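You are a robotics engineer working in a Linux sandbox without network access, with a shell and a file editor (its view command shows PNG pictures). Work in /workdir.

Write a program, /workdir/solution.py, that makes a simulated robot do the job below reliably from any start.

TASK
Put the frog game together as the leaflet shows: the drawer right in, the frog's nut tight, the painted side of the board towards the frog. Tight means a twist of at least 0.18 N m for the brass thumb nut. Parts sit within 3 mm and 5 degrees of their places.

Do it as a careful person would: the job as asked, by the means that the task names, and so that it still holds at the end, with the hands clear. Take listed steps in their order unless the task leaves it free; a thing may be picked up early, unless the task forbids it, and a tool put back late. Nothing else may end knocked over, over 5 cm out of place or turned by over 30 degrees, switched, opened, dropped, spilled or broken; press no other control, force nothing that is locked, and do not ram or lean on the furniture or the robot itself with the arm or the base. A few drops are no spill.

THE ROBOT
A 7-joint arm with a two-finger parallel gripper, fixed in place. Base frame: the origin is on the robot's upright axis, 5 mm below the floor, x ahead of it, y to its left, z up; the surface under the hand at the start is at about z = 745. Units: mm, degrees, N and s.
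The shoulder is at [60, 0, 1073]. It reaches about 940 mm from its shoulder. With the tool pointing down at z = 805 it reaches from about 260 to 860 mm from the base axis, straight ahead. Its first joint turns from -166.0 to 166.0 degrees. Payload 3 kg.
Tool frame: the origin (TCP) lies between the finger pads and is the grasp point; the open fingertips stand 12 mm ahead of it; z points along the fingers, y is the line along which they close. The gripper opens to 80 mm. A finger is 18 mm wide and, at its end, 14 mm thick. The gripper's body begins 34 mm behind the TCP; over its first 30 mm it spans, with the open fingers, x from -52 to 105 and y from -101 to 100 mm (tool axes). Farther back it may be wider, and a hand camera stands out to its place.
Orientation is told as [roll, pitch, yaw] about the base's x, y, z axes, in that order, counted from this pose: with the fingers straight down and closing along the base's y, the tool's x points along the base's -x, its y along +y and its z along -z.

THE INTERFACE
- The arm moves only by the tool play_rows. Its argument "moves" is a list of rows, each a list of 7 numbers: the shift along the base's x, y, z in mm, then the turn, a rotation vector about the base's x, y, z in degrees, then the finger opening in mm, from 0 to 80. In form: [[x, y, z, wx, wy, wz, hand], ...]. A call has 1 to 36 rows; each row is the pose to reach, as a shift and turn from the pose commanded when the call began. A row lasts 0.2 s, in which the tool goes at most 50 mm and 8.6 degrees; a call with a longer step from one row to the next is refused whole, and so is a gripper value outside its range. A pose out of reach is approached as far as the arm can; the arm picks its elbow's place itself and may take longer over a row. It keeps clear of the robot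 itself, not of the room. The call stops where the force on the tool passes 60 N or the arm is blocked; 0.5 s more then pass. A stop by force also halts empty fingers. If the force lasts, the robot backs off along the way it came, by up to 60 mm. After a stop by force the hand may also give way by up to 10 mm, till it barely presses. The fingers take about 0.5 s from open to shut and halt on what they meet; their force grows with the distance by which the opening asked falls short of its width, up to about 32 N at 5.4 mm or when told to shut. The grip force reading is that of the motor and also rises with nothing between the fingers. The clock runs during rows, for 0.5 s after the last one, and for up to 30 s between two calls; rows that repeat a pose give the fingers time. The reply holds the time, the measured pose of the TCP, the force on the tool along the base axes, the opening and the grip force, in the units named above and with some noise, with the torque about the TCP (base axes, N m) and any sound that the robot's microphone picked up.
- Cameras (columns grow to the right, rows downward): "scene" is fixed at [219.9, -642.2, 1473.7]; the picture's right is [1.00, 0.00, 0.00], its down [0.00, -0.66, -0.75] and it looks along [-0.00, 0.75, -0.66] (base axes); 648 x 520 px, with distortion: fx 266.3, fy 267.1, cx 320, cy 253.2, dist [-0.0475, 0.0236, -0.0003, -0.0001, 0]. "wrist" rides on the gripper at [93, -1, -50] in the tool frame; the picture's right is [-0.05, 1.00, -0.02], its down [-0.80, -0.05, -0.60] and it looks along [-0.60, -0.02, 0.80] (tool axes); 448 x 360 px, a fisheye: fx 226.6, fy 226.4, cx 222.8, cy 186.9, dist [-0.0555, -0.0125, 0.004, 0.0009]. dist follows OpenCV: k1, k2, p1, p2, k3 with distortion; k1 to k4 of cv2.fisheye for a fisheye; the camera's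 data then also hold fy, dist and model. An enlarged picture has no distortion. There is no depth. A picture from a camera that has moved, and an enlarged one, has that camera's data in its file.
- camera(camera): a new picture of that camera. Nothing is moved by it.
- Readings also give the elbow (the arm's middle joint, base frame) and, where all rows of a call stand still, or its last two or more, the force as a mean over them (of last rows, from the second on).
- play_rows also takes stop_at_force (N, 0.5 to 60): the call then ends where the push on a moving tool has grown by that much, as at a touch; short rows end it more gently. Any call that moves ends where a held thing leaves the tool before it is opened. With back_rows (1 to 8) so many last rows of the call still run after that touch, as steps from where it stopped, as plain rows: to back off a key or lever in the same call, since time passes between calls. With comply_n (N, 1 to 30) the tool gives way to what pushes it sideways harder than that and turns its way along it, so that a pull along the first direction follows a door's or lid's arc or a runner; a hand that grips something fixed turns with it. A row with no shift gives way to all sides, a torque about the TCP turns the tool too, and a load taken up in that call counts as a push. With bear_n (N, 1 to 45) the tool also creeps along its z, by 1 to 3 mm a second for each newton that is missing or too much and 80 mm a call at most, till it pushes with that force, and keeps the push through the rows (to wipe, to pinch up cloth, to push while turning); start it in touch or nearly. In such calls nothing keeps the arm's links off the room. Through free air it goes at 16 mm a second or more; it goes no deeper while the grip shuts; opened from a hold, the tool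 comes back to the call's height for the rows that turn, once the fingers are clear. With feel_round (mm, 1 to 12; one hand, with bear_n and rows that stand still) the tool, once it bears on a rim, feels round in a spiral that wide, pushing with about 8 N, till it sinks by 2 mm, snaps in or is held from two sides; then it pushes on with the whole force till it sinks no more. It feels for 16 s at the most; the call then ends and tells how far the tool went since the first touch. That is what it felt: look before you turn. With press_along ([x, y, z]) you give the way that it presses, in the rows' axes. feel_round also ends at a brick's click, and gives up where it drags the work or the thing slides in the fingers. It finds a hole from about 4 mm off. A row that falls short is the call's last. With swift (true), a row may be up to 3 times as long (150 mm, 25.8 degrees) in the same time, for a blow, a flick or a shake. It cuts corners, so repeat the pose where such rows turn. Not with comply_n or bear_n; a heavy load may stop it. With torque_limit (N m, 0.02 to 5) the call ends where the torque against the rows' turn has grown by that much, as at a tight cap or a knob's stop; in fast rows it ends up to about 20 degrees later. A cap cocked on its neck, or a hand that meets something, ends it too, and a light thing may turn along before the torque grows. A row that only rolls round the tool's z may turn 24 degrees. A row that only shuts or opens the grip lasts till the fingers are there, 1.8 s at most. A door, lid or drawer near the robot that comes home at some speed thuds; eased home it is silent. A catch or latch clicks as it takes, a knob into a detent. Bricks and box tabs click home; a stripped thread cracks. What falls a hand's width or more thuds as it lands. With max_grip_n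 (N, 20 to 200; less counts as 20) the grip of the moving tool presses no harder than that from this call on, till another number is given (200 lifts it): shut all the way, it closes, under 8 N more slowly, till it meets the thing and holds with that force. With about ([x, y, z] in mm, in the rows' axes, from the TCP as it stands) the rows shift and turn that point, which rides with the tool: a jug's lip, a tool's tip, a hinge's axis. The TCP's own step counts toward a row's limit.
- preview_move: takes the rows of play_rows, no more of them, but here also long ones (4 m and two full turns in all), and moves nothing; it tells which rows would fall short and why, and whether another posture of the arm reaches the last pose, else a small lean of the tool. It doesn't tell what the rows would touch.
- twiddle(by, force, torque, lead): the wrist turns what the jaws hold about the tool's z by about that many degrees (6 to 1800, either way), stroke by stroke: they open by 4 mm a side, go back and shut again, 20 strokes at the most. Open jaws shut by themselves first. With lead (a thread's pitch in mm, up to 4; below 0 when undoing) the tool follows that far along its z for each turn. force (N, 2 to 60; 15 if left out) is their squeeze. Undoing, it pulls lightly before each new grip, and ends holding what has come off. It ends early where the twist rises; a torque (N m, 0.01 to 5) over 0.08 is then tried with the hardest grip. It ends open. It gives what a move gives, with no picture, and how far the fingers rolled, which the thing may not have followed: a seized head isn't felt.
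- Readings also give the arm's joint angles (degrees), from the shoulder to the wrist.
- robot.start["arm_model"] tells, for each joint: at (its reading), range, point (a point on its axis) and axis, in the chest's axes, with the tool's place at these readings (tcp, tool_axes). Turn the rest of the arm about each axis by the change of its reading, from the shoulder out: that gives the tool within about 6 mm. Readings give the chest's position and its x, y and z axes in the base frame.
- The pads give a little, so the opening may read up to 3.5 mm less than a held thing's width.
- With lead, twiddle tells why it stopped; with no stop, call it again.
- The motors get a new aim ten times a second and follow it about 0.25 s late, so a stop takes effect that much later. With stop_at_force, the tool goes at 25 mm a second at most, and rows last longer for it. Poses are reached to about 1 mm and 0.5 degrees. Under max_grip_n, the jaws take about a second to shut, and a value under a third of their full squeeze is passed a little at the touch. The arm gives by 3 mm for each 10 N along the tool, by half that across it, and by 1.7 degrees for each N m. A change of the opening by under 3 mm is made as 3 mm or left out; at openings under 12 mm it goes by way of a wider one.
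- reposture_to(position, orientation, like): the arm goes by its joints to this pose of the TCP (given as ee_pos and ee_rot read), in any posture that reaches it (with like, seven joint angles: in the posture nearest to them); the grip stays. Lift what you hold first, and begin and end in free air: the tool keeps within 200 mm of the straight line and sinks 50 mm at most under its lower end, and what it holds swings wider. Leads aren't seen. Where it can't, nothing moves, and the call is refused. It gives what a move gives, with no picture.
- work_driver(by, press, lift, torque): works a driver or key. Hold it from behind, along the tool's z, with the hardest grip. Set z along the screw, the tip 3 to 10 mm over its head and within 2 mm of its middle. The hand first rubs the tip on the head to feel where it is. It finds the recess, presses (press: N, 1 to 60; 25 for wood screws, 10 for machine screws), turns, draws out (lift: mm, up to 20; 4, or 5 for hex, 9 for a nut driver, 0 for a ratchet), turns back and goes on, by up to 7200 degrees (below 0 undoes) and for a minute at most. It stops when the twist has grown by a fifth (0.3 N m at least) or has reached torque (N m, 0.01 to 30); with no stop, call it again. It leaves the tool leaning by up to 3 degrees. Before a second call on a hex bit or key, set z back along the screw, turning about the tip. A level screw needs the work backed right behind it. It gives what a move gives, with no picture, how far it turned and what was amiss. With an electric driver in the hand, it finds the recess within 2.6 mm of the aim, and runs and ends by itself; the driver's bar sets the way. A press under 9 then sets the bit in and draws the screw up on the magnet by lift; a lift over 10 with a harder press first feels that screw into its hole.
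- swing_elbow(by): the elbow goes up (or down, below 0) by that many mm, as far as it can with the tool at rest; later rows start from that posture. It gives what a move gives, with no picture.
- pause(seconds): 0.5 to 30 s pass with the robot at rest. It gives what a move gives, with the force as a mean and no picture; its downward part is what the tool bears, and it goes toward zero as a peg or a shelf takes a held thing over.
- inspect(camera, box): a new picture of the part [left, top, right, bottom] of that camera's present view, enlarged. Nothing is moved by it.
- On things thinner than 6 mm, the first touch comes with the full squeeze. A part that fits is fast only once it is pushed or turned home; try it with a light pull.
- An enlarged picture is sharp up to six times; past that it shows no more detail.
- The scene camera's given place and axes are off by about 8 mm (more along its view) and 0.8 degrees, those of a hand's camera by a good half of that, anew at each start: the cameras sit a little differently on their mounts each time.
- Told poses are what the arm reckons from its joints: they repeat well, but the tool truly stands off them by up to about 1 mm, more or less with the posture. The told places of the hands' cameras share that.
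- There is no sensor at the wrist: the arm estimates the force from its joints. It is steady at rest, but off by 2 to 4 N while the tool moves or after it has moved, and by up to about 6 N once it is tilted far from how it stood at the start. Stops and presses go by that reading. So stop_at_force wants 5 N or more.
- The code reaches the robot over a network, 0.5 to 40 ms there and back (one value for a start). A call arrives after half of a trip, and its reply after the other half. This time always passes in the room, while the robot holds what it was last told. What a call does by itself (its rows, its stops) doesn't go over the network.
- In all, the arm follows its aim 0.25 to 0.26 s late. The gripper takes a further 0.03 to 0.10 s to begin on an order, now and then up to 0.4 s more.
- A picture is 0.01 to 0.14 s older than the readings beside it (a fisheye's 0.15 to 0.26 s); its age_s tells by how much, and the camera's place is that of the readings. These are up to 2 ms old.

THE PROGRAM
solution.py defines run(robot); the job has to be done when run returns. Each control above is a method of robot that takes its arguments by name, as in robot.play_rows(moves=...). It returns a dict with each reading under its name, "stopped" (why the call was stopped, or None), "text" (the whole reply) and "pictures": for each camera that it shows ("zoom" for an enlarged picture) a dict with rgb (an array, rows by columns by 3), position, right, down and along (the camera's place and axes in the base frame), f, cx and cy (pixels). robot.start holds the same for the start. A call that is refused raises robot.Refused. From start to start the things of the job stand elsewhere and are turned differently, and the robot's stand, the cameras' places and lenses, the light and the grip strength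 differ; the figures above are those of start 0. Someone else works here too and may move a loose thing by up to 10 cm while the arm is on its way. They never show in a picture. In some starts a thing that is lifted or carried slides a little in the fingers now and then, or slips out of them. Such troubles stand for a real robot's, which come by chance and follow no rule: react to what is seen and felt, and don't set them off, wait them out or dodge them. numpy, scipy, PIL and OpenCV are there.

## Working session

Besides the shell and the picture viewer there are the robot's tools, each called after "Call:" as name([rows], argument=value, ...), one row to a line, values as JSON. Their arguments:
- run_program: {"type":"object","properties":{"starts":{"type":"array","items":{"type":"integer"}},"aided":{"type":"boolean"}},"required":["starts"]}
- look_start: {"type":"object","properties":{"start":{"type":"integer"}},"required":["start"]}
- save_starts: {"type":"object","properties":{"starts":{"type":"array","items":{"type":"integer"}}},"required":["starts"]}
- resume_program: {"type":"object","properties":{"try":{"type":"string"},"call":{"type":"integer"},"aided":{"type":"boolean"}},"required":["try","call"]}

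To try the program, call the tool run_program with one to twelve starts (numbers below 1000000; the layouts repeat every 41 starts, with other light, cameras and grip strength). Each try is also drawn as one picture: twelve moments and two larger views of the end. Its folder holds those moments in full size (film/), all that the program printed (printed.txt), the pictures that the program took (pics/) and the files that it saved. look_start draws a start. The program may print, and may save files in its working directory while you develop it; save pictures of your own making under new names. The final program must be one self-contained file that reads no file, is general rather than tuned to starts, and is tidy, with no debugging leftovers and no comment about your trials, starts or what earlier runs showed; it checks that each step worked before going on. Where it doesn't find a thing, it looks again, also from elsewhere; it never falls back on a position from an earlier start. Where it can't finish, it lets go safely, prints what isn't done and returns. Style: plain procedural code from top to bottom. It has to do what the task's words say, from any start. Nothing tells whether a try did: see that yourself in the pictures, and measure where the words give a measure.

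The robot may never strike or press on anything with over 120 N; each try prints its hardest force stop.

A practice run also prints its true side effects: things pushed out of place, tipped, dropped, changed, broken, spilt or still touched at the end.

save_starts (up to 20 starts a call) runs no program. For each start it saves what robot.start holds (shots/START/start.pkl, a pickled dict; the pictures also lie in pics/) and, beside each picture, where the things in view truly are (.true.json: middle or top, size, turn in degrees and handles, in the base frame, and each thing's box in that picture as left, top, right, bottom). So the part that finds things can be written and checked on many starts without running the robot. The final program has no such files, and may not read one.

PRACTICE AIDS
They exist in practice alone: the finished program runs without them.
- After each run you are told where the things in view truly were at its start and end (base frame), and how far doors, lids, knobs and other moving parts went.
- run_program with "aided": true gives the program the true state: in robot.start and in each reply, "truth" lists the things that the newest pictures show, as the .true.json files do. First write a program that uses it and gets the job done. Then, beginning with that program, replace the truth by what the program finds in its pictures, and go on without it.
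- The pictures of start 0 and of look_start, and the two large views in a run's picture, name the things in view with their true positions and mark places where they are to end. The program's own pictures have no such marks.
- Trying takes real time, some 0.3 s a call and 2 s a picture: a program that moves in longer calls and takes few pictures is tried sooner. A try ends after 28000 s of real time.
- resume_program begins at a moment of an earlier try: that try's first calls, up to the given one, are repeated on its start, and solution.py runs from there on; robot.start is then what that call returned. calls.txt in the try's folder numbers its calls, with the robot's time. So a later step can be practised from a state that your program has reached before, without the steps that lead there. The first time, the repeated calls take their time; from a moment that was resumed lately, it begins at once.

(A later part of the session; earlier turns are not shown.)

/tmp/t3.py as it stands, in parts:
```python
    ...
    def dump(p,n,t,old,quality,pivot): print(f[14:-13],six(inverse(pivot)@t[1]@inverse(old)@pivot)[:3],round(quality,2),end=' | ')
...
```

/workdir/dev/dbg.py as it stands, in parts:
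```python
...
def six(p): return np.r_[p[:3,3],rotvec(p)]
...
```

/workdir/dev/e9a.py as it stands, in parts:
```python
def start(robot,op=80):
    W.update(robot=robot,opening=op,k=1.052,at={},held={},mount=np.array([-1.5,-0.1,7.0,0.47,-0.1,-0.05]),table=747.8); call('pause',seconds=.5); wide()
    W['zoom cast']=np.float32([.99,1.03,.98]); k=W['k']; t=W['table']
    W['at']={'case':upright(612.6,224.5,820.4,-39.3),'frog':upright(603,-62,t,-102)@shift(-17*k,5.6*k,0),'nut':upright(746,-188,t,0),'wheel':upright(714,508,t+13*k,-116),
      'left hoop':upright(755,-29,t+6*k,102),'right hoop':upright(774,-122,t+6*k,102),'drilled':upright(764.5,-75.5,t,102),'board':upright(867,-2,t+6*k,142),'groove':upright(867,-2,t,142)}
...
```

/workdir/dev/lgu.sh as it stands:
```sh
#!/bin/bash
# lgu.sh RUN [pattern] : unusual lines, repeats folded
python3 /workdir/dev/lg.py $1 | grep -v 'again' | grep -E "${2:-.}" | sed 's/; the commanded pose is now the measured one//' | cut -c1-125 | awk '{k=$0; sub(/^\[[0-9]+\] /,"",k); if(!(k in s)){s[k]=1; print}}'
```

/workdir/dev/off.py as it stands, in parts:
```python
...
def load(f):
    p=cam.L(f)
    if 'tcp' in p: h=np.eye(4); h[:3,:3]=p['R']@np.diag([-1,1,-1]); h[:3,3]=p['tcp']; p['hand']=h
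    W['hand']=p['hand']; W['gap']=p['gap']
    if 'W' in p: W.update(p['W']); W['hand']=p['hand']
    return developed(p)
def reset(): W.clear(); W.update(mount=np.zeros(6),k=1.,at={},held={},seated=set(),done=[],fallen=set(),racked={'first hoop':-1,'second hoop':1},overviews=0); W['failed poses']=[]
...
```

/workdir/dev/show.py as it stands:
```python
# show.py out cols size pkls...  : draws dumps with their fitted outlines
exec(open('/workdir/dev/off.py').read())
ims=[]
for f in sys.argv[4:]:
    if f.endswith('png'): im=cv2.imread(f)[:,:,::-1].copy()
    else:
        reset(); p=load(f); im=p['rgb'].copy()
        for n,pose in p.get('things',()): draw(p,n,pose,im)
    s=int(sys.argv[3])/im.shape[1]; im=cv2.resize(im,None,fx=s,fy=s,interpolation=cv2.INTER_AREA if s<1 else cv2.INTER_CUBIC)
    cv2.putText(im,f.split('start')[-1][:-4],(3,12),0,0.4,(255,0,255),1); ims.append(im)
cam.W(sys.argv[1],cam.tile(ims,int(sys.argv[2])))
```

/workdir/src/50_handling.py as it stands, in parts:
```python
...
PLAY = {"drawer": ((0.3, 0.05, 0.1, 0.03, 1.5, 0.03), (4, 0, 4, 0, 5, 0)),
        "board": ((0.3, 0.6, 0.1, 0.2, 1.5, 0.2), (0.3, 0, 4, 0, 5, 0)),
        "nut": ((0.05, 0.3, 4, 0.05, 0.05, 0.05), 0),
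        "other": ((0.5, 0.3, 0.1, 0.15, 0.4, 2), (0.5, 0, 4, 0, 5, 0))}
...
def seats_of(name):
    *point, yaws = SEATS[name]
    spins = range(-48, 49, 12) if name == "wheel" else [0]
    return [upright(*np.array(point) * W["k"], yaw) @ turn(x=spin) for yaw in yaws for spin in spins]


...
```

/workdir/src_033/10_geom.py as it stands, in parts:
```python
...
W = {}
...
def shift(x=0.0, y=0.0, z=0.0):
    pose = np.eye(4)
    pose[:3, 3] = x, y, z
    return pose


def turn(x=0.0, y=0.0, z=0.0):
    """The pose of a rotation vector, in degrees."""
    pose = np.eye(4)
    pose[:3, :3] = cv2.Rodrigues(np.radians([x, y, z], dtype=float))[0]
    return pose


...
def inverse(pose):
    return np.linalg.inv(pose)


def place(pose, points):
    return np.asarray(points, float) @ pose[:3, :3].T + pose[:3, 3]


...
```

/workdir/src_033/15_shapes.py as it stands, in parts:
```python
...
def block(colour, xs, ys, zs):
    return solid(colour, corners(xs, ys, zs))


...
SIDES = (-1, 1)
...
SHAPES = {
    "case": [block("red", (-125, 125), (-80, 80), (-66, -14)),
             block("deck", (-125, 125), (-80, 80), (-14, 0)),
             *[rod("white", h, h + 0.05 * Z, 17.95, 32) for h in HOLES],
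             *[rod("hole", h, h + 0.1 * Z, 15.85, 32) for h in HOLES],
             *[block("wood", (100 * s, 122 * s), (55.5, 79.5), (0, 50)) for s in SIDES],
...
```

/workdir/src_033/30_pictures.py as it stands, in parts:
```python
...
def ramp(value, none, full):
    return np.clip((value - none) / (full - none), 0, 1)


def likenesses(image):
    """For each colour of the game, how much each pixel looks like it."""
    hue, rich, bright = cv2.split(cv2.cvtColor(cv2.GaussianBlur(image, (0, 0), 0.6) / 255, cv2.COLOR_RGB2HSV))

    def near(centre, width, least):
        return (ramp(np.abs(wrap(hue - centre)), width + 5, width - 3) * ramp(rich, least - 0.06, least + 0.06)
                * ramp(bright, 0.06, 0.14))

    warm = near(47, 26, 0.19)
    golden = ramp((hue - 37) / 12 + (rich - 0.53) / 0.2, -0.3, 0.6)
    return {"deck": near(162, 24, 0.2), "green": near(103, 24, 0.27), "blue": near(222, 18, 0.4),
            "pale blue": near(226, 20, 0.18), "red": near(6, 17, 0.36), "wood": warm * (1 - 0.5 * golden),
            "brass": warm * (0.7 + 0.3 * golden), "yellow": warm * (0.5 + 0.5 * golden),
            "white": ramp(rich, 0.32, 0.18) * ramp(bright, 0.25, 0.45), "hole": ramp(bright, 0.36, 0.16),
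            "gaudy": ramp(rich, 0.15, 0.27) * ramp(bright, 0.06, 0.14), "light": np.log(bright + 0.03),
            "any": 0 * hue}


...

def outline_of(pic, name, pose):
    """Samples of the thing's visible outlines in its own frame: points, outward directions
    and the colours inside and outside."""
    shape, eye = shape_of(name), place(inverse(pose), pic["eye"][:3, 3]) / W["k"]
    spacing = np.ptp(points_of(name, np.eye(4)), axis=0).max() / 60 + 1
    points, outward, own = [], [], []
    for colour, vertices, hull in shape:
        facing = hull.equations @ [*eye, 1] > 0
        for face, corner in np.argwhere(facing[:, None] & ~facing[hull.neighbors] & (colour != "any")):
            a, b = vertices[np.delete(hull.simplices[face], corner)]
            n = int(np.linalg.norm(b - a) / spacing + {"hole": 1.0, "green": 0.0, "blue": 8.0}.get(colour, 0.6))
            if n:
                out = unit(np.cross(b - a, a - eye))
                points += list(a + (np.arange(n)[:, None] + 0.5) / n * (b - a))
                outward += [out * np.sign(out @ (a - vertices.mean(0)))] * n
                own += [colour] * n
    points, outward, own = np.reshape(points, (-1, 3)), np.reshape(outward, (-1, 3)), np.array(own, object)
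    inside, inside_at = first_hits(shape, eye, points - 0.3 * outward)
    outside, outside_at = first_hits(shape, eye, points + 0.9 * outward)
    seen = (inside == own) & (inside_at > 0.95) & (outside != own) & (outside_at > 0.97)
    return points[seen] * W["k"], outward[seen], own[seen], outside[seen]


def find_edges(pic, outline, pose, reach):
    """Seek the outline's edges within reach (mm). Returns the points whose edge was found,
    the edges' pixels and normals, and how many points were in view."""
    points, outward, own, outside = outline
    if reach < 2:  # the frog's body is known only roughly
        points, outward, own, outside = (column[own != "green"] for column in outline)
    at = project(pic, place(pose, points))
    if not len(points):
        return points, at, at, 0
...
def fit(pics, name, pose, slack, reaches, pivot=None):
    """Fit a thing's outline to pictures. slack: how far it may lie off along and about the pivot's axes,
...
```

Call:
run_program(starts=[86,88,91])

```text
start 86: the program ran to its end; ended at 907 s after 452 calls; force stops 0; side effects: none; picture: runs/037_start86/film.png
truly, at the start (base frame, mm): frog game case middle [388.0, 604.0, 795.0], turned -49.0 degrees; scoring drawer middle [119.0, 763.0, 759.0], turned -110.0 degrees; green frog middle [542.0, 307.0, 766.0], turned -16.0 degrees; paddle wheel middle [249.0, 509.0, 750.0], turned 106.0 degrees; painted back board middle [632.0, 487.0, 802.0], turned 128.0 degrees; brass hoop middle [522.0, 435.0, 775.0], turned 154.0 degrees; brass hoop middle [600.0, 397.0, 775.0], turned 154.0 degrees; brass thumb nut middle [714.0, 312.0, 744.0], turned 153.0 degrees; drilled block middle [561.0, 416.0, 746.0], turned -26.0 degrees
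truly, at the end (base frame, mm): frog game case middle [414.0, 601.0, 795.0], turned -124.0 degrees; scoring drawer middle [403.0, 608.0, 768.0], turned -124.0 degrees; green frog middle [418.0, 580.0, 833.0], turned -124.0 degrees; paddle wheel middle [378.0, 625.0, 831.0], turned 56.0 degrees; painted back board middle [469.0, 566.0, 862.0], turned -124.0 degrees; brass hoop middle [335.0, 561.0, 825.0], turned -124.0 degrees; brass hoop middle [421.0, 690.0, 825.0], turned -124.0 degrees; brass thumb nut middle [397.0, 540.0, 815.0], turned 99.0 degrees; leaflet middle [599.0, 769.0, 871.0], turned -35.0 degrees; drilled block middle [561.0, 416.0, 746.0], turned -26.0 degrees; grooved block middle [632.0, 487.0, 750.0], turned -52.0 degrees

start 88: the program ran to its end; ended at 1407 s after 716 calls; force stops 0; side effects: none; picture: runs/037_start88/film.png
truly, at the start (base frame, mm): frog game case middle [604.0, 367.0, 801.0], turned 83.0 degrees; scoring drawer middle [365.0, 565.0, 764.0], turned -107.0 degrees; green frog middle [760.0, 90.0, 771.0], turned 148.0 degrees; paddle wheel middle [557.0, 613.0, 754.0], turned 52.0 degrees; painted back board middle [930.0, 135.0, 807.0], turned 118.0 degrees; brass hoop middle [634.0, 41.0, 780.0], turned 135.0 degrees; brass hoop middle [698.0, -23.0, 780.0], turned 135.0 degrees; brass thumb nut middle [746.0, -125.0, 748.0], turned 23.0 degrees; drilled block middle [666.0, 9.0, 750.0], turned -45.0 degrees
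truly, at the end (base frame, mm): frog game case middle [563.0, 396.0, 801.0], turned 42.0 degrees; scoring drawer middle [572.0, 386.0, 773.0], turned 42.0 degrees; green frog middle [565.0, 419.0, 840.0], turned 42.0 degrees; paddle wheel middle [593.0, 362.0, 838.0], turned -138.0 degrees; painted back board middle [868.0, 108.0, 745.0], turned 117.0 degrees; brass hoop middle [653.0, 417.0, 832.0], turned -138.0 degrees; brass hoop middle [534.0, 309.0, 832.0], turned -138.0 degrees; brass thumb nut middle [596.0, 453.0, 821.0], turned -21.0 degrees; drilled block middle [667.0, 8.0, 750.0], turned -45.0 degrees
Not fitted: board

start 91: the program ran to its end; ended at 1186 s after 543 calls; force stops 1, the hardest at 60 N; side effects: none; picture: runs/037_start91/film.png
truly, at the start (base frame, mm): frog game case middle [399.0, 281.0, 803.0], turned 123.0 degrees; scoring drawer middle [267.0, 614.0, 764.0], turned 57.0 degrees; green frog middle [551.0, 23.0, 771.0], turned 144.0 degrees; paddle wheel middle [486.0, 436.0, 754.0], turned -176.0 degrees; painted back board middle [715.0, 260.0, 810.0], turned 123.0 degrees; brass hoop middle [620.0, 119.0, 781.0], turned 106.0 degrees; brass hoop middle [647.0, 27.0, 781.0], turned -74.0 degrees; brass thumb nut middle [784.0, 20.0, 747.0], turned -124.0 degrees; drilled block middle [633.0, 73.0, 750.0], turned -74.0 degrees; grooved block middle [715.0, 260.0, 754.0], turned -57.0 degrees
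truly, at the end (base frame, mm): frog game case middle [419.0, 377.0, 803.0], turned -163.0 degrees; scoring drawer middle [416.0, 391.0, 773.0], turned -163.0 degrees; green frog middle [407.0, 356.0, 844.0], turned -163.0 degrees; paddle wheel middle [404.0, 423.0, 843.0], turned -163.0 degrees; painted back board middle [440.0, 309.0, 877.0], turned -164.0 degrees; brass hoop middle [324.0, 399.0, 836.0], turned -164.0 degrees; brass hoop middle [487.0, 447.0, 836.0], turned 17.0 degrees; brass thumb nut middle [362.0, 338.0, 825.0], turned 147.0 degrees; leaflet middle [783.0, 467.0, 866.0], turned -40.0 degrees; grooved block middle [715.0, 260.0, 754.0], turned -57.0 degrees
```

```bash
cd /workdir && dev/lgu.sh 037_start88; dev/lgu.sh 037_start91; dev/lgu.sh 037_start86
```

```text
== 037_start88
[52] [-2.6 -0.1 3.5 0.0 -0.1 0.26] 1.00 739.68 0.52 0.14 0.83 0.77 0.79 0.66 0.62
[52] room 30.88 0.58 4525.47
[52] slide 9 0.00
[66] 066_look_case [-2.0 -0.1 0.3 0. -0. -0.13] 0.91
[66] room 0.44 0.44 0.44
[100] stance [15.6 -15.6 89.] 4 11.41
[105] pushed -0.7 [4.5 -6.1 -1.8]
[127] SLID 0.09 0.87
[127] 127_held_frog [2.4 0.0 -11.4 -0.0 0.7 -0.01] 0.87
[133] SLID 0.52 0.84
[163] play_rows row 10: the held thing left the tool ['heard: thud'] [754.5 64. 911.4] [-0.6 -0.5 -0.7] gap 0.00 j -11.40 -91
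[163] AMISS nut
[184] fallen nut 0.77
[194] lies nut [0.4 0.4 0.8 0.8] [763.6 82.5 752.3 5.1 122.8 125.88] 88.59
[194] aside nut 12 16 (34, ([779.9, 94.9, 744.3, 10.8, 6.2, 59.77]))
[211] play_rows row 17: TOUCH [779.2 95.8 762.5] [-1.2 0.3 -1.1] gap 22.80 j -31.40 31.20
[223] lies nut [0.9 0.8 0.5 0.9] [787.7 90.1 739.7 0. -0. 3.73] 0.00
[333] 333_look_case [3.1 0.3 0.0 0. 0. 0.04] 0.94
[386] 386_held_first_hoop [-0.1 -0.0 0.2 -0.0 0.2 1.61] 0.77
[396] play_rows row 6: TOUCH [534.5 308.8 843.2] [-0.6 1.2 -0.4] gap 52.80 j 30.80 -80.70
[396] stuck first hoop 9.13
[441] plan board 29.0 (([75.2, 0., 108.3, 18.3, 27.7, 174.99]), (0.0))
[456] SLID 0.55 0.65
[467] lowered board (0, 0) [-0.9 0.0 38.8 -0.1 -0.0 -0.05]
[476] lowered board (0, 0) [-1.0 -0.4 39.3 0.1 0.3 0.31]
[486] lowered board (1.2, 0) [-2.2 0.4 37.1 0.0 0.1 0.08]
[496] lowered board (-1.2, 0) [-0.5 -0.3 40.1 0.1 0.2 0.26]
[506] lowered board (0, 1) [-0.9 0.2 39.5 0.0 0.2 0.77]
[516] lowered board (0, -1) [-1.6 0. 38.9 0.1 0.5 -0.77]
[516] AMISS board
[518] SHORT [878.6 196.2 1006.2 0.1 -17.1 -62.0] ((20.770775816760615), (0.4875212194730605)) ((724.1128726461033), (-80.3970
[520] play_rows row 23: TOUCH [878.7 195.8 847.7] [-0.9 -0.4 0.1] gap 7.90 j -10.80 81.00
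[547] 547_look_board [-1.8 2.6 0. -0. -0. 0.61] 0.22
[572] 572_look_board [-2.8 2.6 0. -0. -0. 0.58] 0.22
[597] 597_look_board [-2.6 -1.6 -0. -0. -0. 0.12] 0.16
[621] 621_look_board [-1.2 2.2 -0. -0. -0. 0.45] 0.25
[646] 646_look_board [-3.0 2.2 -0. -0. -0. 0.52] 0.24
[671] 671_look_board [-3.0 -1.6 -0. -0. -0. 0.07] 0.16
[695] 695_look_board [-1.8 2.0 -0. -0. -0. 0.5] 0.27
== 037_start91
[52] [0.3 -3.0 7.4 -0.0 0.5 -0.1] 1.06 738.78 0.39 0.10 0.81 0.72 0.80 0.71 0.61
[52] room 60.97 13.99 3914.50
[52] aside wheel 0 16 (26, ([471.4, 557.0, 752.6, 0., 0., 60.]))
[66] play_rows row 35: the held thing left the tool ['heard: thud'] [476.2 552.4 918.] [-0.7 0.7 -0.3] gap 0.00 j 22.50 58.50
[66] AMISS drawer
[87] room 36.76 0.00 3999.86
[87] aside wheel 0 16 (7, ([518.9, 593.7, 752.6, 0., 0., -60.]))
[103] play_rows row 17: TOUCH [518.5 594. 760.6] [-0.9 0.2 0.7] gap 64.80 j 15.40 41.90
[106] room 34.99 0.10 3977.86
[106] slide 16 0.00
[112] play_rows row 2: the force on the tool passed its limit at 60 N (the readings are from after the stop); the c [] [456.3
[121] room 5.86 5.86 5.86
[130] 130_look_drawer [-0.1 14.9 0. -0. 0. 0.49] 0.39
[151] room 3.28 3.28 3.28
[184] stance [15.6 15.6 -89.] 4 3.95
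[189] pushed -1.8 [-2.8 7.5 -1.8]
[193] 193_look_case [0.2 3.0 0.2 0. -0. -0.1] 0.95
[263] lowered nut (0, 0) [-0.6 0.3 7.5 0.1 0.0 -0.18]
[346] twiddled 6.8 [-0.9 0.2 -0.1 -0.0 -0.2 -29.78] 39.20
[348] twiddled 7.0 [-0.1 0.3 -0.3 0.0 -0.2 -0.88] 39.20
[350] twiddled 7.1 [-0.0 0.3 -0.6 0.0 -0.2 -0.98] 39.20
[352] twiddled 7.3 [0.0 0.2 0.4 0.0 -0.2 -0.98] 39.20
[358] 358_look_case [3.1 0.2 0.3 0. -0. 0.] 0.92
[418] SLID 0.57 0.87
[424] 424_held_first_hoop [-0.4 0.3 -0.2 0.0 -0.2 1.6] 0.63
[456] 456_held_second_hoop [-0.1 -0.3 -0. -0.0 -0.0 -7.64] 0.81
[462] 462_held_second_hoop [-0.2 0.5 -0.1 0.0 -0.2 -1.53] 0.77
[497] 497_held_board [0.0 -0.1 -0.0 0.0 -0.0 0.05] 0.48
[530] stance [27.4 27.4 -86.94] 4 3.59
[536] pushed 1.9 [-2.9 10.2 0.4]
[541] 541_look_case [1.4 2.3 -0.1 -0. 0. -0.06] 0.69
== 037_start86
[52] [-3.4 1.4 -9.2 0.1 -0.0 0.03] 0.97 737.64 0.35 0.11 0.77 0.71 0.83 0.45 0.55
[52] room 43.21 9.62 660.16
[52] slide 16 180.00
[66] room 10.21 10.21 10.21
[97] stance [10.9 10.9 -89.51] 5.28 2.42
[102] pushed -2.0 [-4.6 3.7 -5.4]
[107] 107_look_case [0.6 2.8 0.0 0. 0. 0.01] 0.96
[115] 115_look_frog [9.8 -6.0 0. -0. -0. 3.76] 0.03
[115] AMISS frog
[313] 313_look_first_hoop [0.6 -0.1 0. -0. -0. -0.5] 0.45
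[348] 348_look_second_hoop [0.2 -0.1 0. -0. 0. 0.02] 0.44
[374] play_rows row 6: TOUCH [335.7 561. 836.6] [0.1 -0.3 -1.6] gap 51.10 j 30.30 -64.60
[374] stuck second hoop 8.32
[395] play_rows row 3: the held thing left the tool [] [658.2 452.8 976.2] [-1.6 0. -2.2] gap 0.00 j 26.70 -81.90
[395] AMISS board
[427] SLID 0.48 0.93
[427] 427_held_board [-2.2 0.1 -16.5 0.0 -0.0 -0.06] 0.93
```

```bash
cd /workdir && grep -nE '^\[(44[0-9]|4[5-7][0-9]|51[6-9]|52[0-5])\]' runs/037_start88/log.txt | cut -c1-230 | sed 's/the force on the tool changed by as much as was asked.*\[\]/TOUCH/'; ls runs/037_start88/*held_board*; python3 dev/show.py /tmp/a.png 3 420 runs/037_start88/45*held_board.pkl runs/037_start88/46*held_board.pkl runs/037_start88/46*look_case.pkl runs/037_start88/47*held_board.pkl runs/037_start88/50*held_board.pkl
```

```text
111:[441] sits second hoop 0.71 0.21 0.05 False
112:[441] plan board 29.08 (array([ 75.21,   0.  , 108.34,  18.39,  27.72, 174.99]), np.float64(0.0))
113:[444] 444_look_board [ 0.26 -0.17 -0.   -0.    0.   -0.21] 0.98
114:[451] grip board 7.70 8.02 [ 0.76 -1.19 -2.1  -0.06 -0.07 -0.21] 
115:[456] SLID 0.55 0.65
116:[456] 456_held_board [-1.93  0.04 -1.64  0.08 -1.17  0.21] 0.65
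117:[458] 458_look_case [-0.41 -0.61 -0.35  0.    0.01 -0.01] 0.85
118:[462] 462_held_board [ 0.06  0.31  0.01 -0.05 -0.36 -0.16] 0.57
119:[464] 464_look_case [ 0.18 -0.13  0.2  -0.    0.01  0.02] 0.83
120:[467] play_rows stopped in row 9: TOUCH [573.  494.6 960. ] [-2.6 -0.5 -1.4] gap 7.90 j 39.00 -165.10
121:[467] lowered board (0, 0) [-0.9   0.06 38.86 -0.11 -0.06 -0.05]
122:[470] 470_held_board [ 0.05  0.03  0.01  0.05  0.23 -0.1 ] 0.53
123:[472] 472_look_case [-0.1   0.11 -0.08 -0.    0.01 -0.01] 0.82
124:[476] play_rows stopped in row 10: TOUCH [573.6 494.7 959.9] [-2.4  0.  -0.2] gap 7.90 j 38.80 -165.90
125:[476] lowered board (0, 0) [-1.07 -0.44 39.35  0.11  0.3   0.31]
126:[479] 479_held_board [ 0.08 -0.21  0.01  0.01  0.12 -0.04] 0.54
140:[516] play_rows stopped in row 9: TOUCH [574.7 494.2 959. ] [-2.9  0.1 -0.7] gap 7.90 j 38.10 -165.50
141:[516] lowered board (0, -1) [-1.65  0.   38.95  0.13  0.54 -0.77]
142:[516] AMISS board
143:[518] SHORT [ 878.65  196.25 1006.24    0.12  -17.18  -62.09] (np.float64(20.770775816760615), np.float64(0.4875212194730605)) (np.float64(724.1128726461033), np.float64(-80.39705073099852), np.float64(76.12973131965279)) [17.
144:[520] play_rows stopped in row 23: TOUCH [878.7 195.8 847.7] [-0.9 -0.4  0.1] gap 7.90 j -10.80 81.00
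runs/037_start88/456_held_board.pkl
runs/037_start88/462_held_board.pkl
runs/037_start88/470_held_board.pkl
runs/037_start88/479_held_board.pkl
runs/037_start88/489_held_board.pkl
runs/037_start88/499_held_board.pkl
runs/037_start88/509_held_board.pkl
```

View /tmp/a.png

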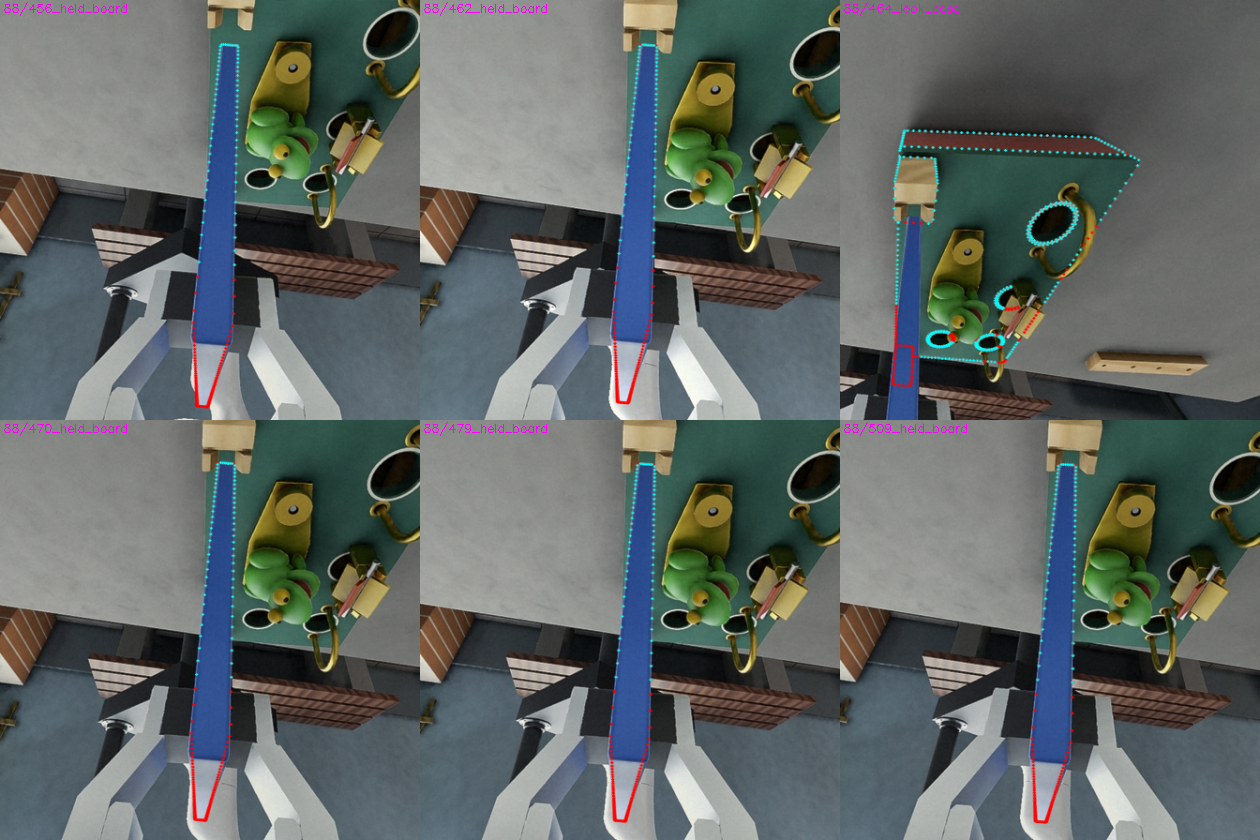

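```bash
cd /workdir && cat dev/off.py; cat > solution.py <<'E'
import numpy as np, cv2
def run(robot):
    r=robot.camera(camera='scene')
    for t in r['truth']:
        if any(k in str(t) for k in ('board','case','grooved')): print(t)
    print(robot.start['ee_pos'],robot.start['ee_rot'],robot.start['joint angles'])
    pic=r['pictures']['scene']
    for name,P,rad in (('a',(540,430,850),130),('b',(930,135,750),130)):
        d=np.asarray(P,float)-pic['position']; x,y,z=d@pic['right'],d@pic['down'],d@pic['along']
        u,v=x/z,y/z; k=pic['dist']; r2=u*u+v*v; g=1+k[0]*r2+k[1]*r2**2; u,v=pic['cx']+pic['f']*u*g,pic['cy']+pic['f']*v*g; h=pic['f']*rad/z
        cv2.imwrite(name+'.png',robot.inspect(camera='scene',box=[float(x) for x in (u-h*1.25,v-h,u+h*1.25,v+h)])['pictures']['zoom']['rgb'][:,:,::-1])
E
cat > /tmp/t.py <<'E'
exec(open('/workdir/dev/off.py').read())
for f in ('456','462','470'):
    reset(); p=load(f'/workdir/runs/037_start88/{f}_held_board.pkl')
    c=W['at']['case']
    for tag,pose in (('old',p['old']),('new',p['things'][0][1])):
        q=inverse(c@seats_of('board')[0])@pose
        print(f,tag,six(q),place(q,[[-108,0,0],[108,0,0]]).ravel())
print(six(c),six(W['at']['groove']),six(W['taken from']))
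E
python3 /tmp/t.py
```

```text
import sys,glob,pickle,time; sys.path.insert(0,'/workdir/dev')
import cam
for f in sorted(glob.glob('/workdir/src/*.py')): exec(compile(open(f).read(),f,'exec'))
exec(open('/workdir/dev/dbg.py').read())
np.set_printoptions(precision=2,suppress=True,linewidth=170)
def load(f):
    p=cam.L(f)
    if 'tcp' in p: h=np.eye(4); h[:3,:3]=p['R']@np.diag([-1,1,-1]); h[:3,3]=p['tcp']; p['hand']=h
    W['hand']=p['hand']; W['gap']=p['gap']
    if 'W' in p: W.update(p['W']); W['hand']=p['hand']
    return developed(p)
def reset(): W.clear(); W.update(mount=np.zeros(6),k=1.,at={},held={},seated=set(),done=[],fallen=set(),racked={'first hoop':-1,'second hoop':1},overviews=0); W['failed poses']=[]
NM={'frog game case':('case',(0,0,9.5)),'scoring drawer':('drawer',(0,0,-22.25)),'green frog':('frog',(-17,5.6,-29.3)),'paddle wheel':('wheel',(0,0,0)),'painted back board':('board',(0,0,-60)),'brass thumb nut':('nut',(0,0,-7)),'brass hoop':('hoop',(0,0,-32.4))}
def truth(s):
    T=cam.truth(s%41); k=T[0]['size'][0]/250; o={}; hs=[]
    for t in T:
        if t['name'] in NM:
            n,d=NM[t['name']]; o[n]=upright(*t['centre'],t['yaw'])@shift(*np.array(d)*k)
            if n=='hoop': hs.append(o[n])
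    if len(hs)==2: o['rack']=upright(*(hs[0][:2,3]+hs[1][:2,3])/2,T[0]['foot_top_z'][0],yaw_of(hs[0]))
    return o,k,T[0]['foot_top_z'][0]
def draw(pic,name,pose,im=None,reach=1):
    im=pic['rgb'].copy() if im is None else im
    o=outline_of(pic,name,pose); e=find_edges(pic,o,pose,reach)
    for pts,c in ((project(pic,place(pose,o[0])),(255,0,0)),(project(pic,place(pose,e[0])),(0,255,255))):
        for q in pts:
            if np.abs(q).max()<5000: cv2.circle(im,tuple((q*8).round().astype(int).tolist()),7,c,-1,cv2.LINE_AA,3)
    return im
456 old [ 0.04 -0.09 85.5  -0.19  0.13 -0.48] [-107.96    0.81   85.74  108.04   -0.99   85.26]
456 new [-0.64 -0.49 85.07 -0.22  1.29 -0.25] [-108.61   -0.     87.51  107.33   -0.97   82.64]
462 old [ 0.22 -0.05 57.36 -0.13 -0.12  0.04] [-107.78   -0.12   57.14  108.22    0.02   57.58]
462 new [-0.55 -0.11 57.86 -0.11  0.25 -0.13] [-108.55    0.14   58.32  107.45   -0.35   57.39]
470 old [ 0.39  0.75 57.73 -0.01 -0.16 -0.17] [-107.61    1.06   57.43  108.39    0.43   58.04]
470 new [ 0.79  0.69 57.46 -0.09 -0.39 -0.26] [-107.21    1.18   56.72  108.79    0.2    58.19]
[563.55 394.36 808.96  -0.03   0.06  41.93] [931.03 132.82 739.7    0.    -0.   118.21] [931.14 132.52 745.7   -0.01  -0.01 118.04]
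```

Call:
resume_program(try="037_start88", call=467, aided=true)

```text
start 88: the program ran to its end; ended at 958 s after 3 calls; force stops 0; side effects: rana board is still touched; picture: runs/038_start88/film.png
truly, at the start (base frame, mm): frog game case middle [604.0, 367.0, 801.0], turned 83.0 degrees; scoring drawer middle [365.0, 565.0, 764.0], turned -107.0 degrees; green frog middle [760.0, 90.0, 771.0], turned 148.0 degrees; paddle wheel middle [557.0, 613.0, 754.0], turned 52.0 degrees; painted back board middle [930.0, 135.0, 807.0], turned 118.0 degrees; brass hoop middle [634.0, 41.0, 780.0], turned 135.0 degrees; brass hoop middle [698.0, -23.0, 780.0], turned 135.0 degrees; brass thumb nut middle [746.0, -125.0, 748.0], turned 23.0 degrees; drilled block middle [666.0, 9.0, 750.0], turned -45.0 degrees
truly, at the end (base frame, mm): frog game case middle [563.0, 396.0, 801.0], turned 42.0 degrees; scoring drawer middle [572.0, 386.0, 773.0], turned 42.0 degrees; green frog middle [565.0, 419.0, 840.0], turned 42.0 degrees; paddle wheel middle [593.0, 362.0, 838.0], turned -138.0 degrees; painted back board middle [519.0, 447.0, 912.0], turned 42.0 degrees; brass hoop middle [653.0, 417.0, 832.0], turned -138.0 degrees; brass hoop middle [534.0, 309.0, 832.0], turned -138.0 degrees; brass thumb nut middle [596.0, 453.0, 821.0], turned -21.0 degrees; leaflet middle [874.0, 522.0, 867.0], turned -55.0 degrees
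{'name': 'frog game case', 'centre': [563.0, 396.0, 801.0], 'size': [250.0, 160.0, 119.0], 'yaw': 42.0, 'tilt': 0, 'foot_top_z': [741.0, 861.0]}
{'name': 'painted back board', 'centre': [519.0, 447.0, 912.0], 'size': [216.0, 8.0, 120.0], 'yaw': 42.0, 'tilt': 2, 'foot_top_z': [848.0, 975.0]}
[573.0, 494.5, 959.9] [0.1, -10.4, -138.2] [19.6, 49.8, 39.0, 67.8, -27.6, 82.3, -165.1]
```

```bash
cd /workdir && python3 dev/show.py /tmp/a.png 2 560 runs/038_start88/a.png runs/038_start88/b.png
```

```text
(no output)
```

View /tmp/a.png

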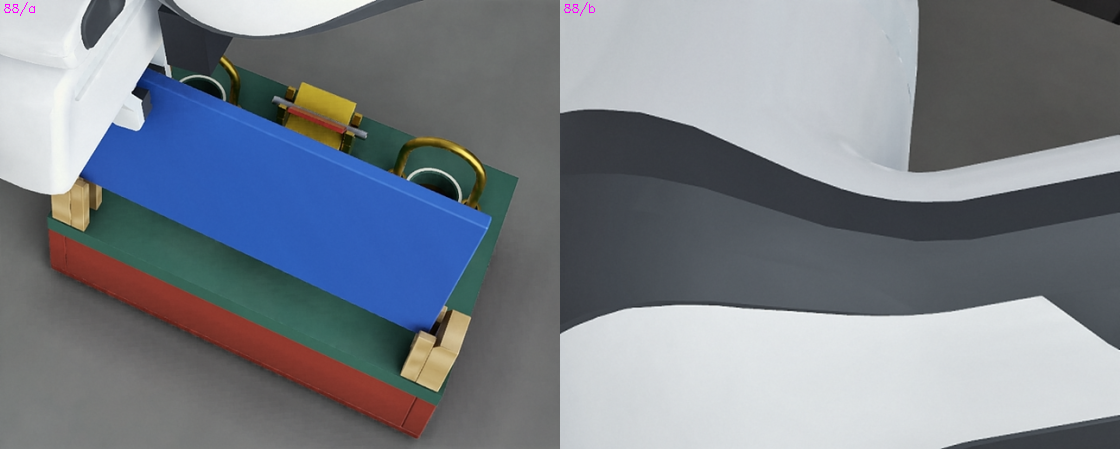

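```bash
cd /workdir && nproc && ls runs/*/*held_board.pkl | wc -l && cat > dev/boardtest.py <<'E'
exec(open('/workdir/dev/off.py').read())
import os
from multiprocessing import Pool
cv2.setNumThreads(1)
src=open('/workdir/src/30_pictures.py').read()
exec(src[src.index('def outline_of'):src.index('def find_edges')].replace('"blue": 8.0}','"blue": 8.0, "pale blue": 8.0}'))
SHAPES['rim']=[block("pale blue",(-107.9,107.9),(-4,4),(0,120)),*[block("blue",(107.9*s,108*s),(-4,4),(0,120)) for s in SIDES]]
fs={}
for f in sorted(glob.glob('/workdir/runs/0[23]*/*held_board.pkl')): fs.setdefault(os.path.dirname(f),f)
def one(f):
    out=[]
    for mode in ('old','mean','rim','rim2'):
        reset(); pic=load(f); hand=pic['hand']; old=pic['old']; held=inverse(hand)@old; shown='board'
        hue,rich,bright=cv2.split(cv2.cvtColor(cv2.GaussianBlur(pic['image'],(0,0),0.6)/255,cv2.COLOR_RGB2HSV))
        if mode=='old': pic['like']['blue']=pic['like']['pale blue']
        if mode=='mean': pic['like']['blue']=(pic['like']['blue']+pic['like']['pale blue'])/2
        if mode[:3]=='rim': shown='rim'
        if mode=='rim2':
            im=pic['image']; b=(im[...,2]-im[...,:2].mean(2))/(im.mean(2)+10)
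            pic['like']['pale blue']=np.float32(3*ramp(b,0,0.5)); pic['like']['blue']=np.float32(3*ramp(b,0,0.5)+2*ramp(b,0,1.5))
        slack,sliding=PLAY['board']
        pose,q=fit([pic],shown,old,slack,(3,1.5,1),hand)
        starts=[shift(z=-d)@hand@turn(y=t)@held for d,t in product((0,10,20),(0,-12,12))]
        p2,q2=max((fit([pic],shown,s,np.add(slack,sliding),(12,8,4,2,1.2,1),hand) for s in starts),key=lambda f:f[1])
        out.append(np.r_[q,q2,six(inverse(old)@p2)[[0,2,4]],six(inverse(old)@pose)[[0,2,4]]])
    return np.array(out)
with Pool(os.cpu_count()) as P: R=np.array(P.map(one,list(fs.values())))
pickle.dump((list(fs.values()),R),open('/tmp/bt.pkl','wb'))
print(len(R))
for m in range(R.shape[1]):
    r=R[:,m]; print(m,'med',np.median(r,0),'\n  p80',np.percentile(np.abs(r-np.median(r,0)),80,axis=0),'p90',np.percentile(np.abs(r-np.median(r,0)),90,axis=0))
E
time OMP_NUM_THREADS=1 python3 dev/boardtest.py
```

```text
2
155
58
0 med [ 0.91  0.96 -0.16 -1.05 -0.    0.03 -0.06 -0.06] 
  p80 [0.09 0.06 0.96 2.19 0.54 0.83 0.35 0.39] p90 [0.22 0.22 1.35 3.27 0.79 1.21 0.46 0.52]
1 med [ 0.89  0.96 -0.13 -1.03  0.08  0.03 -0.05 -0.04] 
  p80 [0.11 0.09 0.94 2.19 0.57 0.91 0.33 0.4 ] p90 [0.23 0.23 1.54 3.95 1.03 1.21 0.45 0.51]
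2 med [ 0.7   0.76 -0.45 -1.58  0.08 -0.38  0.11  0.16] 
  p80 [0.23 0.18 2.69 2.79 1.35 2.1  0.88 1.05] p90 [0.27 0.2  4.64 5.13 2.59 2.86 1.15 1.41]
3 med [ 0.84  0.9  -0.16 -1.48  0.02  0.04  0.03  0.01] 
  p80 [0.1  0.08 1.16 2.56 0.49 0.93 0.35 0.4 ] p90 [0.17 0.13 1.4  3.18 0.63 1.35 0.57 0.68]
real	0m44.280s
user	1m18.956s
sys	0m0.417s
```

```bash
cd /workdir && python3 - <<'E'
import pickle,numpy as np
np.set_printoptions(precision=1,suppress=True,linewidth=200)
fs,R=pickle.load(open('/tmp/bt.pkl','rb'))
for f,r in zip(fs,R):
    if r[0,1]<0.8 or abs(r[0,2])>1.4 or abs(r[0,4])>0.8 or abs(r[3,2])>1.4 or abs(r[3,4])>.8:
        print(f[14:-15].replace('_start','-'),*[f"| {x[0]:.2f} {x[1]:.2f} {x[2:5]} {x[5:]}" for x in r[[0,3]]])
E
```

```text
022-18/391 | 0.98 0.99 [ 0.1 -0.7  0. ] [ 0.2 -0.  -0. ] | 0.92 0.86 [-1.6 -8.1  1.2] [0.1 0.  0.1]
022-19/1008 | 0.83 0.99 [-2.7 -2.1  0.7] [ 0.2 -0.2 -0.3] | 0.79 0.94 [-2.6 -1.9  0.6] [ 0.1 -0.2 -0.2]
022-25/452 | 0.76 0.77 [ 0.2 -1.1 -0.2] [ 0.5 -0.3 -0.3] | 0.90 0.93 [-0.1 -1.2  0.2] [ 0.5 -0.3 -0.3]
026-34/448 | 0.72 0.73 [-0.  -0.4 -0.2] [-0.  -0.1 -0.1] | 0.93 0.93 [-0.2  0.1  0.1] [-0.1  0.   0. ]
026-35/364 | 0.75 0.76 [-0.3  0.   0.1] [-0.2  0.1  0.1] | 0.72 0.73 [-0.8 -0.4  0.3] [-0.3  0.1  0.2]
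026-39/431 | 0.74 0.74 [ 0.7 -0.4 -0.1] [ 0.6  0.2 -0.2] | 0.90 0.88 [ 0.9 -1.  -0.3] [ 0.7  0.3 -0.3]
028-43/445 | 0.92 0.96 [-0.2  0.9  1.1] [-0.   0.2  0.2] | 0.86 0.89 [-0.2  0.2  0.5] [0.  0.1 0.1]
028-46/406 | 0.98 0.99 [ 1.4  0.4 -0.1] [ 1.6  0.6 -0.7] | 0.93 0.94 [ 1.2  1.3 -0.3] [ 1.7  0.6 -0.8]
028-47/373 | 0.67 0.72 [-9.  -7.8  6.3] [-0.7  0.4  0.3] | 0.85 0.84 [ 0.3  1.3 -0.4] [-0.8  0.5  0.4]
028-49/453 | 0.64 0.69 [-0.5 -3.3  0.2] [-0.2  0.   0.1] | 0.77 0.81 [-0.6 -0.6  0.4] [-0.2  0.   0.1]
028-51/490 | 0.70 0.73 [ 1.1 -0.4 -0. ] [ 1.2 -0.4 -0.5] | 0.63 0.69 [ 1.  -2.4 -0.5] [ 1.1 -0.4 -0.5]
029-52/404 | 0.92 0.98 [ 0.5 -3.2 -0.9] [ 0.7 -0.3 -0.4] | 0.86 0.96 [ 0.4 -2.6 -0.3] [ 0.6 -0.3 -0.3]
029-57/446 | 0.96 0.96 [-1.6  1.1  0.7] [-1.6  1.1  0.7] | 0.97 0.97 [-1.6  1.1  0.7] [-1.6  1.1  0.7]
029-61/371 | 0.95 1.00 [-1.5 -2.5 -0.1] [-1.4  0.3  0.4] | 0.80 0.95 [-1.4 -1.5  0.3] [-1.9  0.6  0.8]
035-68/403 | 0.93 0.95 [-1.   0.   0.4] [-0.9  0.4  0.5] | 0.79 0.85 [-1.5 -1.1  0.9] [-1.   0.4  0.6]
035-78/488 | 0.64 1.00 [  1.8 -18.7  -0.4] [ 1.5 -0.6 -0.8] | 0.60 0.98 [  1.5 -19.5   0.2] [ 1.5 -0.6 -0.8]
035-79/366 | 0.98 0.99 [-1.  -6.2 -1.3] [-0.3  0.   0.1] | 0.87 0.93 [-0.6 -1.3  0. ] [-0.6  0.2  0.3]
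035-82/447 | 0.94 0.98 [-0.6 -7.4 -1.4] [ 0.2 -0.1 -0.1] | 0.77 0.82 [-0.1 -2.9 -0.6] [ 0.1 -0.1 -0. ]
037-86/427 | 0.46 0.93 [ -2.3 -14.9  -0.7] [-2.5 -1.   1.3] | 0.58 0.85 [ -2.7 -14.3  -0. ] [-4.  -1.6  2.1]
037-88/456 | 0.55 0.64 [-0.6 -0.3  1.2] [ 0.6 -0.4 -0.3] | 0.74 0.71 [ 1.1  0.3 -0.4] [ 0.5 -0.2 -0.1]
037-91/491 | 0.51 0.49 [ 0.  -1.1  0.1] [-0.1 -0.1  0.1] | 0.55 0.54 [ 1.7  6.3 -0.8] [ 0.1  0.  -0.1]
```

```bash
cd /workdir && for f in runs/*/log.txt; do grep -q DROP $f && continue; awk -v f=$f '/grip /{g=$0; sub(/^\[[0-9]+\] grip /,"",g); sub(/ [0-9].*/,"",g)} /left the tool/{n=split(f,a,"/"); s=$0; sub(/.*\] \[/,"[",s); match($0,/\[ ?-?[0-9]+\.[0-9 ]+ +-?[0-9.]+ +[0-9. ]+\]/); print a[2],$1,g,"row",$6,($0~/thud/?"thud":""),substr($0,RSTART,RLENGTH)}' $f; done; ls runs/*/log.txt | wc -l
```

```text
021_start9 [67] wheel row 5:  [484.9 443.  917.6]
021_start9 [254] drawer row 4:  [258.  571.8 925.2]
021_start9 [333] frog row 7:  [569.2  19.6 811.5]
022_start23 [471] first hoop row 5:  [718.7 178.6 947.6]
022_start25 [59]  row 33:  [563.9 385.8 828.3]
022_start25 [59]  row 33:  [-0.4  0.3  1.8]
022_start27 [134] frog row 10: thud [644.6 136.8 919.6]
026_start31 [170] nut row 8: thud [682.6   0.3 912.8]
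026_start32 [267] nut row 14: thud [494.9 343.5 909.5]
026_start33 [69] wheel row 1:  [324.8 472.2 790.9]
026_start34 [191] nut row 7:  [646.1 -74.6 780. ]
028_start41 [192] nut row 4:  [627.2 269.6 929.6]
028_start43 [186] nut row 7: thud [756.5  58.3 907.2]
028_start45 [160] nut row 8: thud [632.2 402.1 904. ]
028_start51 [66] frog row 7:  [508.4 298.  822.2]
029_start54 [83] drawer row 7:  [189.  665.8 807.5]
029_start55 [142] frog row 8: thud [496.8 232.  939.8]
029_start57 [119] frog row 4:  [ 503.5 -458.8  921.8]
029_start57 [164] frog row 7:  [ 558.7 -446.6  820.7]
029_start63 [164] nut row 4: thud [646.6 -65.  910. ]
031_start55 [550] board row 3:  [707.4 329.3 967. ]
035_start71 [83] drawer row 4:  [-272.3  616.1  905.7]
035_start71 [480] board row 3:  [406.1 680.6 978.8]
035_start76 [84] drawer row 11:  [376.7 547.  925. ]
035_start76 [383] second hoop row 8: thud [626.2 255.3 936.9]
035_start76 [485] second hoop row 1:  [575.9  76.9 796.7]
035_start76 [611] second hoop row 5: thud [572.2  96.7 936.7]
035_start78 [453] board row 1:  [735.7 207.6 876.9]
037_start86 [395] board row 3:  [658.2 452.8 976.2]
037_start88 [163] nut row 10: thud [754.5  64.  911.4]
037_start91 [66] wheel row 35: thud [476.2 552.4 918. ]
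98
```

```bash
cd /workdir && ls runs/036_start86/pics/*.png | sed 's/.*\///; s/_zoom.png//; s/.png//' | tr '\n' ' '; awk '{printf "%s:%s ", $1, substr($4,1,2)} ' runs/036_start86/calls.txt | sed 's/[0-9]*:pa //g' | cut -c700-3000
```

```text
000_scene 000_wrist 004_wrist 006 009 011 015_wrist 018_wrist 022_wrist 025_wrist 029 033 037 040 044 048 051 055 059 062 066 082 086 089 093 110 114 117 121 124 128 132 135 138 155 158 161 165 168 171 175 178 181 190 193 202 205 213 216 219 222 228 232 235 238 241 245 248 252 260 262 266 269 278 280 283 287 302 306 309 312 315 318 323 326 329 332 335 351 354 358 361 364 367 372 375 378 381 387 391 394 397 400 403 408 411 414 417 423 426 430 433 436 439 443 447 450 453 459 462 465 468 472 475 479 482 485 489 495 498 501 504 507 510 515 518 521 524 527 541 545 548 551 554 557 561 564 568 571 574 587 590 593 596 600 603 606 609 612 pl 154:in 155:pl 156:pl 157:pl 158:pl 159:pl 160:pl 162:in 163:pl 165:in 166:pl 167:pl 168:pl 169:pl 170:pl 171:pl 173:in 174:pl 176:in 177:pl 178:pl 179:pl 180:pl 181:pl 183:in 185:in 186:pl 188:in 189:pl 191:in 192:pl 193:pl 194:pl 195:pl 197:in 198:pl 200:in 201:pl 203:in 204:pl 206:in 207:pl 209:in 210:pl 212:in 213:pl 215:in 216:pl 218:in 219:pl 220:pl 221:pl 222:pl 223:pl 224:pl 226:in 228:in 229:pl 230:pl 232:in 234:in 235:pl 236:pl 237:pl 238:pl 239:pl 240:pl 241:pl 243:in 245:in 246:pl 248:in 249:pl 251:in 252:pl 253:pl 254:pl 255:pl 256:pl 257:pl 258:pl 259:pl 260:pl 261:pl 262:pl 263:pl 264:pl 266:in 267:pl 269:in 270:pl 272:in 273:pl 275:in 276:pl 278:in 279:pl 281:in 282:pl 283:pl 285:in 286:pl 288:in 289:pl 291:in 292:pl 294:in 295:pl 297:in 298:pl 299:pl 300:pl 301:pl 302:pl 303:pl 304:pl 305:pl 306:pl 307:pl 308:pl 309:pl 310:pl 312:in 313:pl 315:in 316:pl 318:in 319:pl 321:in 322:pl 324:in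 325:pl 327:in 328:pl 329:pl 331:in 332:pl 334:in 335:pl 337:in 338:pl 340:in 341:pl 342:pl 343:pl 344:pl 346:in 347:pl 349:in 350:pl 352:in 353:pl 355:in 356:pl 358:in 359:pl 361:in 362:pl 363:pl 365:in 366:pl 368:in 369:pl 371:in 372:pl 374:in 375:pl 376:pl 377:pl 378:pl 380:in 381:pl 383:in 384:pl 386:in 387:pl 389:in 390:pl 392:in 393:pl 395:in 396:pl 397:pl 399:in 400:pl 402:in 403:pl 405:in 406:pl 408:in 409:pl 410:pl 411:pl 412:pl 414:in 415:pl 417:in 418:pl 420:in 421:pl 423:in 424:pl 426:in 427:pl 429:in 430:pl 431:pl 433:in 434:pl 436:in 437:pl 439:in 440:pl 442:in 443:pl 444:pl 445:pl 446:pl 448:in 449:pl 451:in 452:pl 454:in 455:pl 457:in 458:pl 460:in 461:pl 463:in 464:pl 465:pl 467:in 468:pl 470:in 471:pl 473:in 474:pl 476:in 477:pl 479:in 480:pl 481:pl 482:pl 483:pl 484:pl 485:pl 486:pl 487:pl 488:pl 489:pl 490:pl 491:pl 493:in 494:pl 496:in 497:pl 499:in 500:pl 502:in 503:pl 505:in 506:pl 508:in 509:pl 510:pl 512:in 513:pl 515:in 516:pl 518:in 519:pl 521:in 522:pl 524:in 525:pl 526:pl 527:pl 528:pl 529:pl 530:pl 531:pl 532:pl 533:pl 534:pl 535:pl 537:in 538:pl 540:in 541:pl 543:in 544:pl 546:in 547:pl 549:in 550:pl 552:in 553:pl 555:in 556:pl 558:in 559:pl 561:in 
```

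```bash
cd /workdir && python3 dev/show.py /tmp/a.png 6 230 $(for n in 202 205 213 232 238 241 245 248 252 260 266 278 283 287 302 329 335 351 378 381 387 423 527 587; do echo runs/036_start86/pics/${n}_zoom.png; done)
```

```text
(no output)
```

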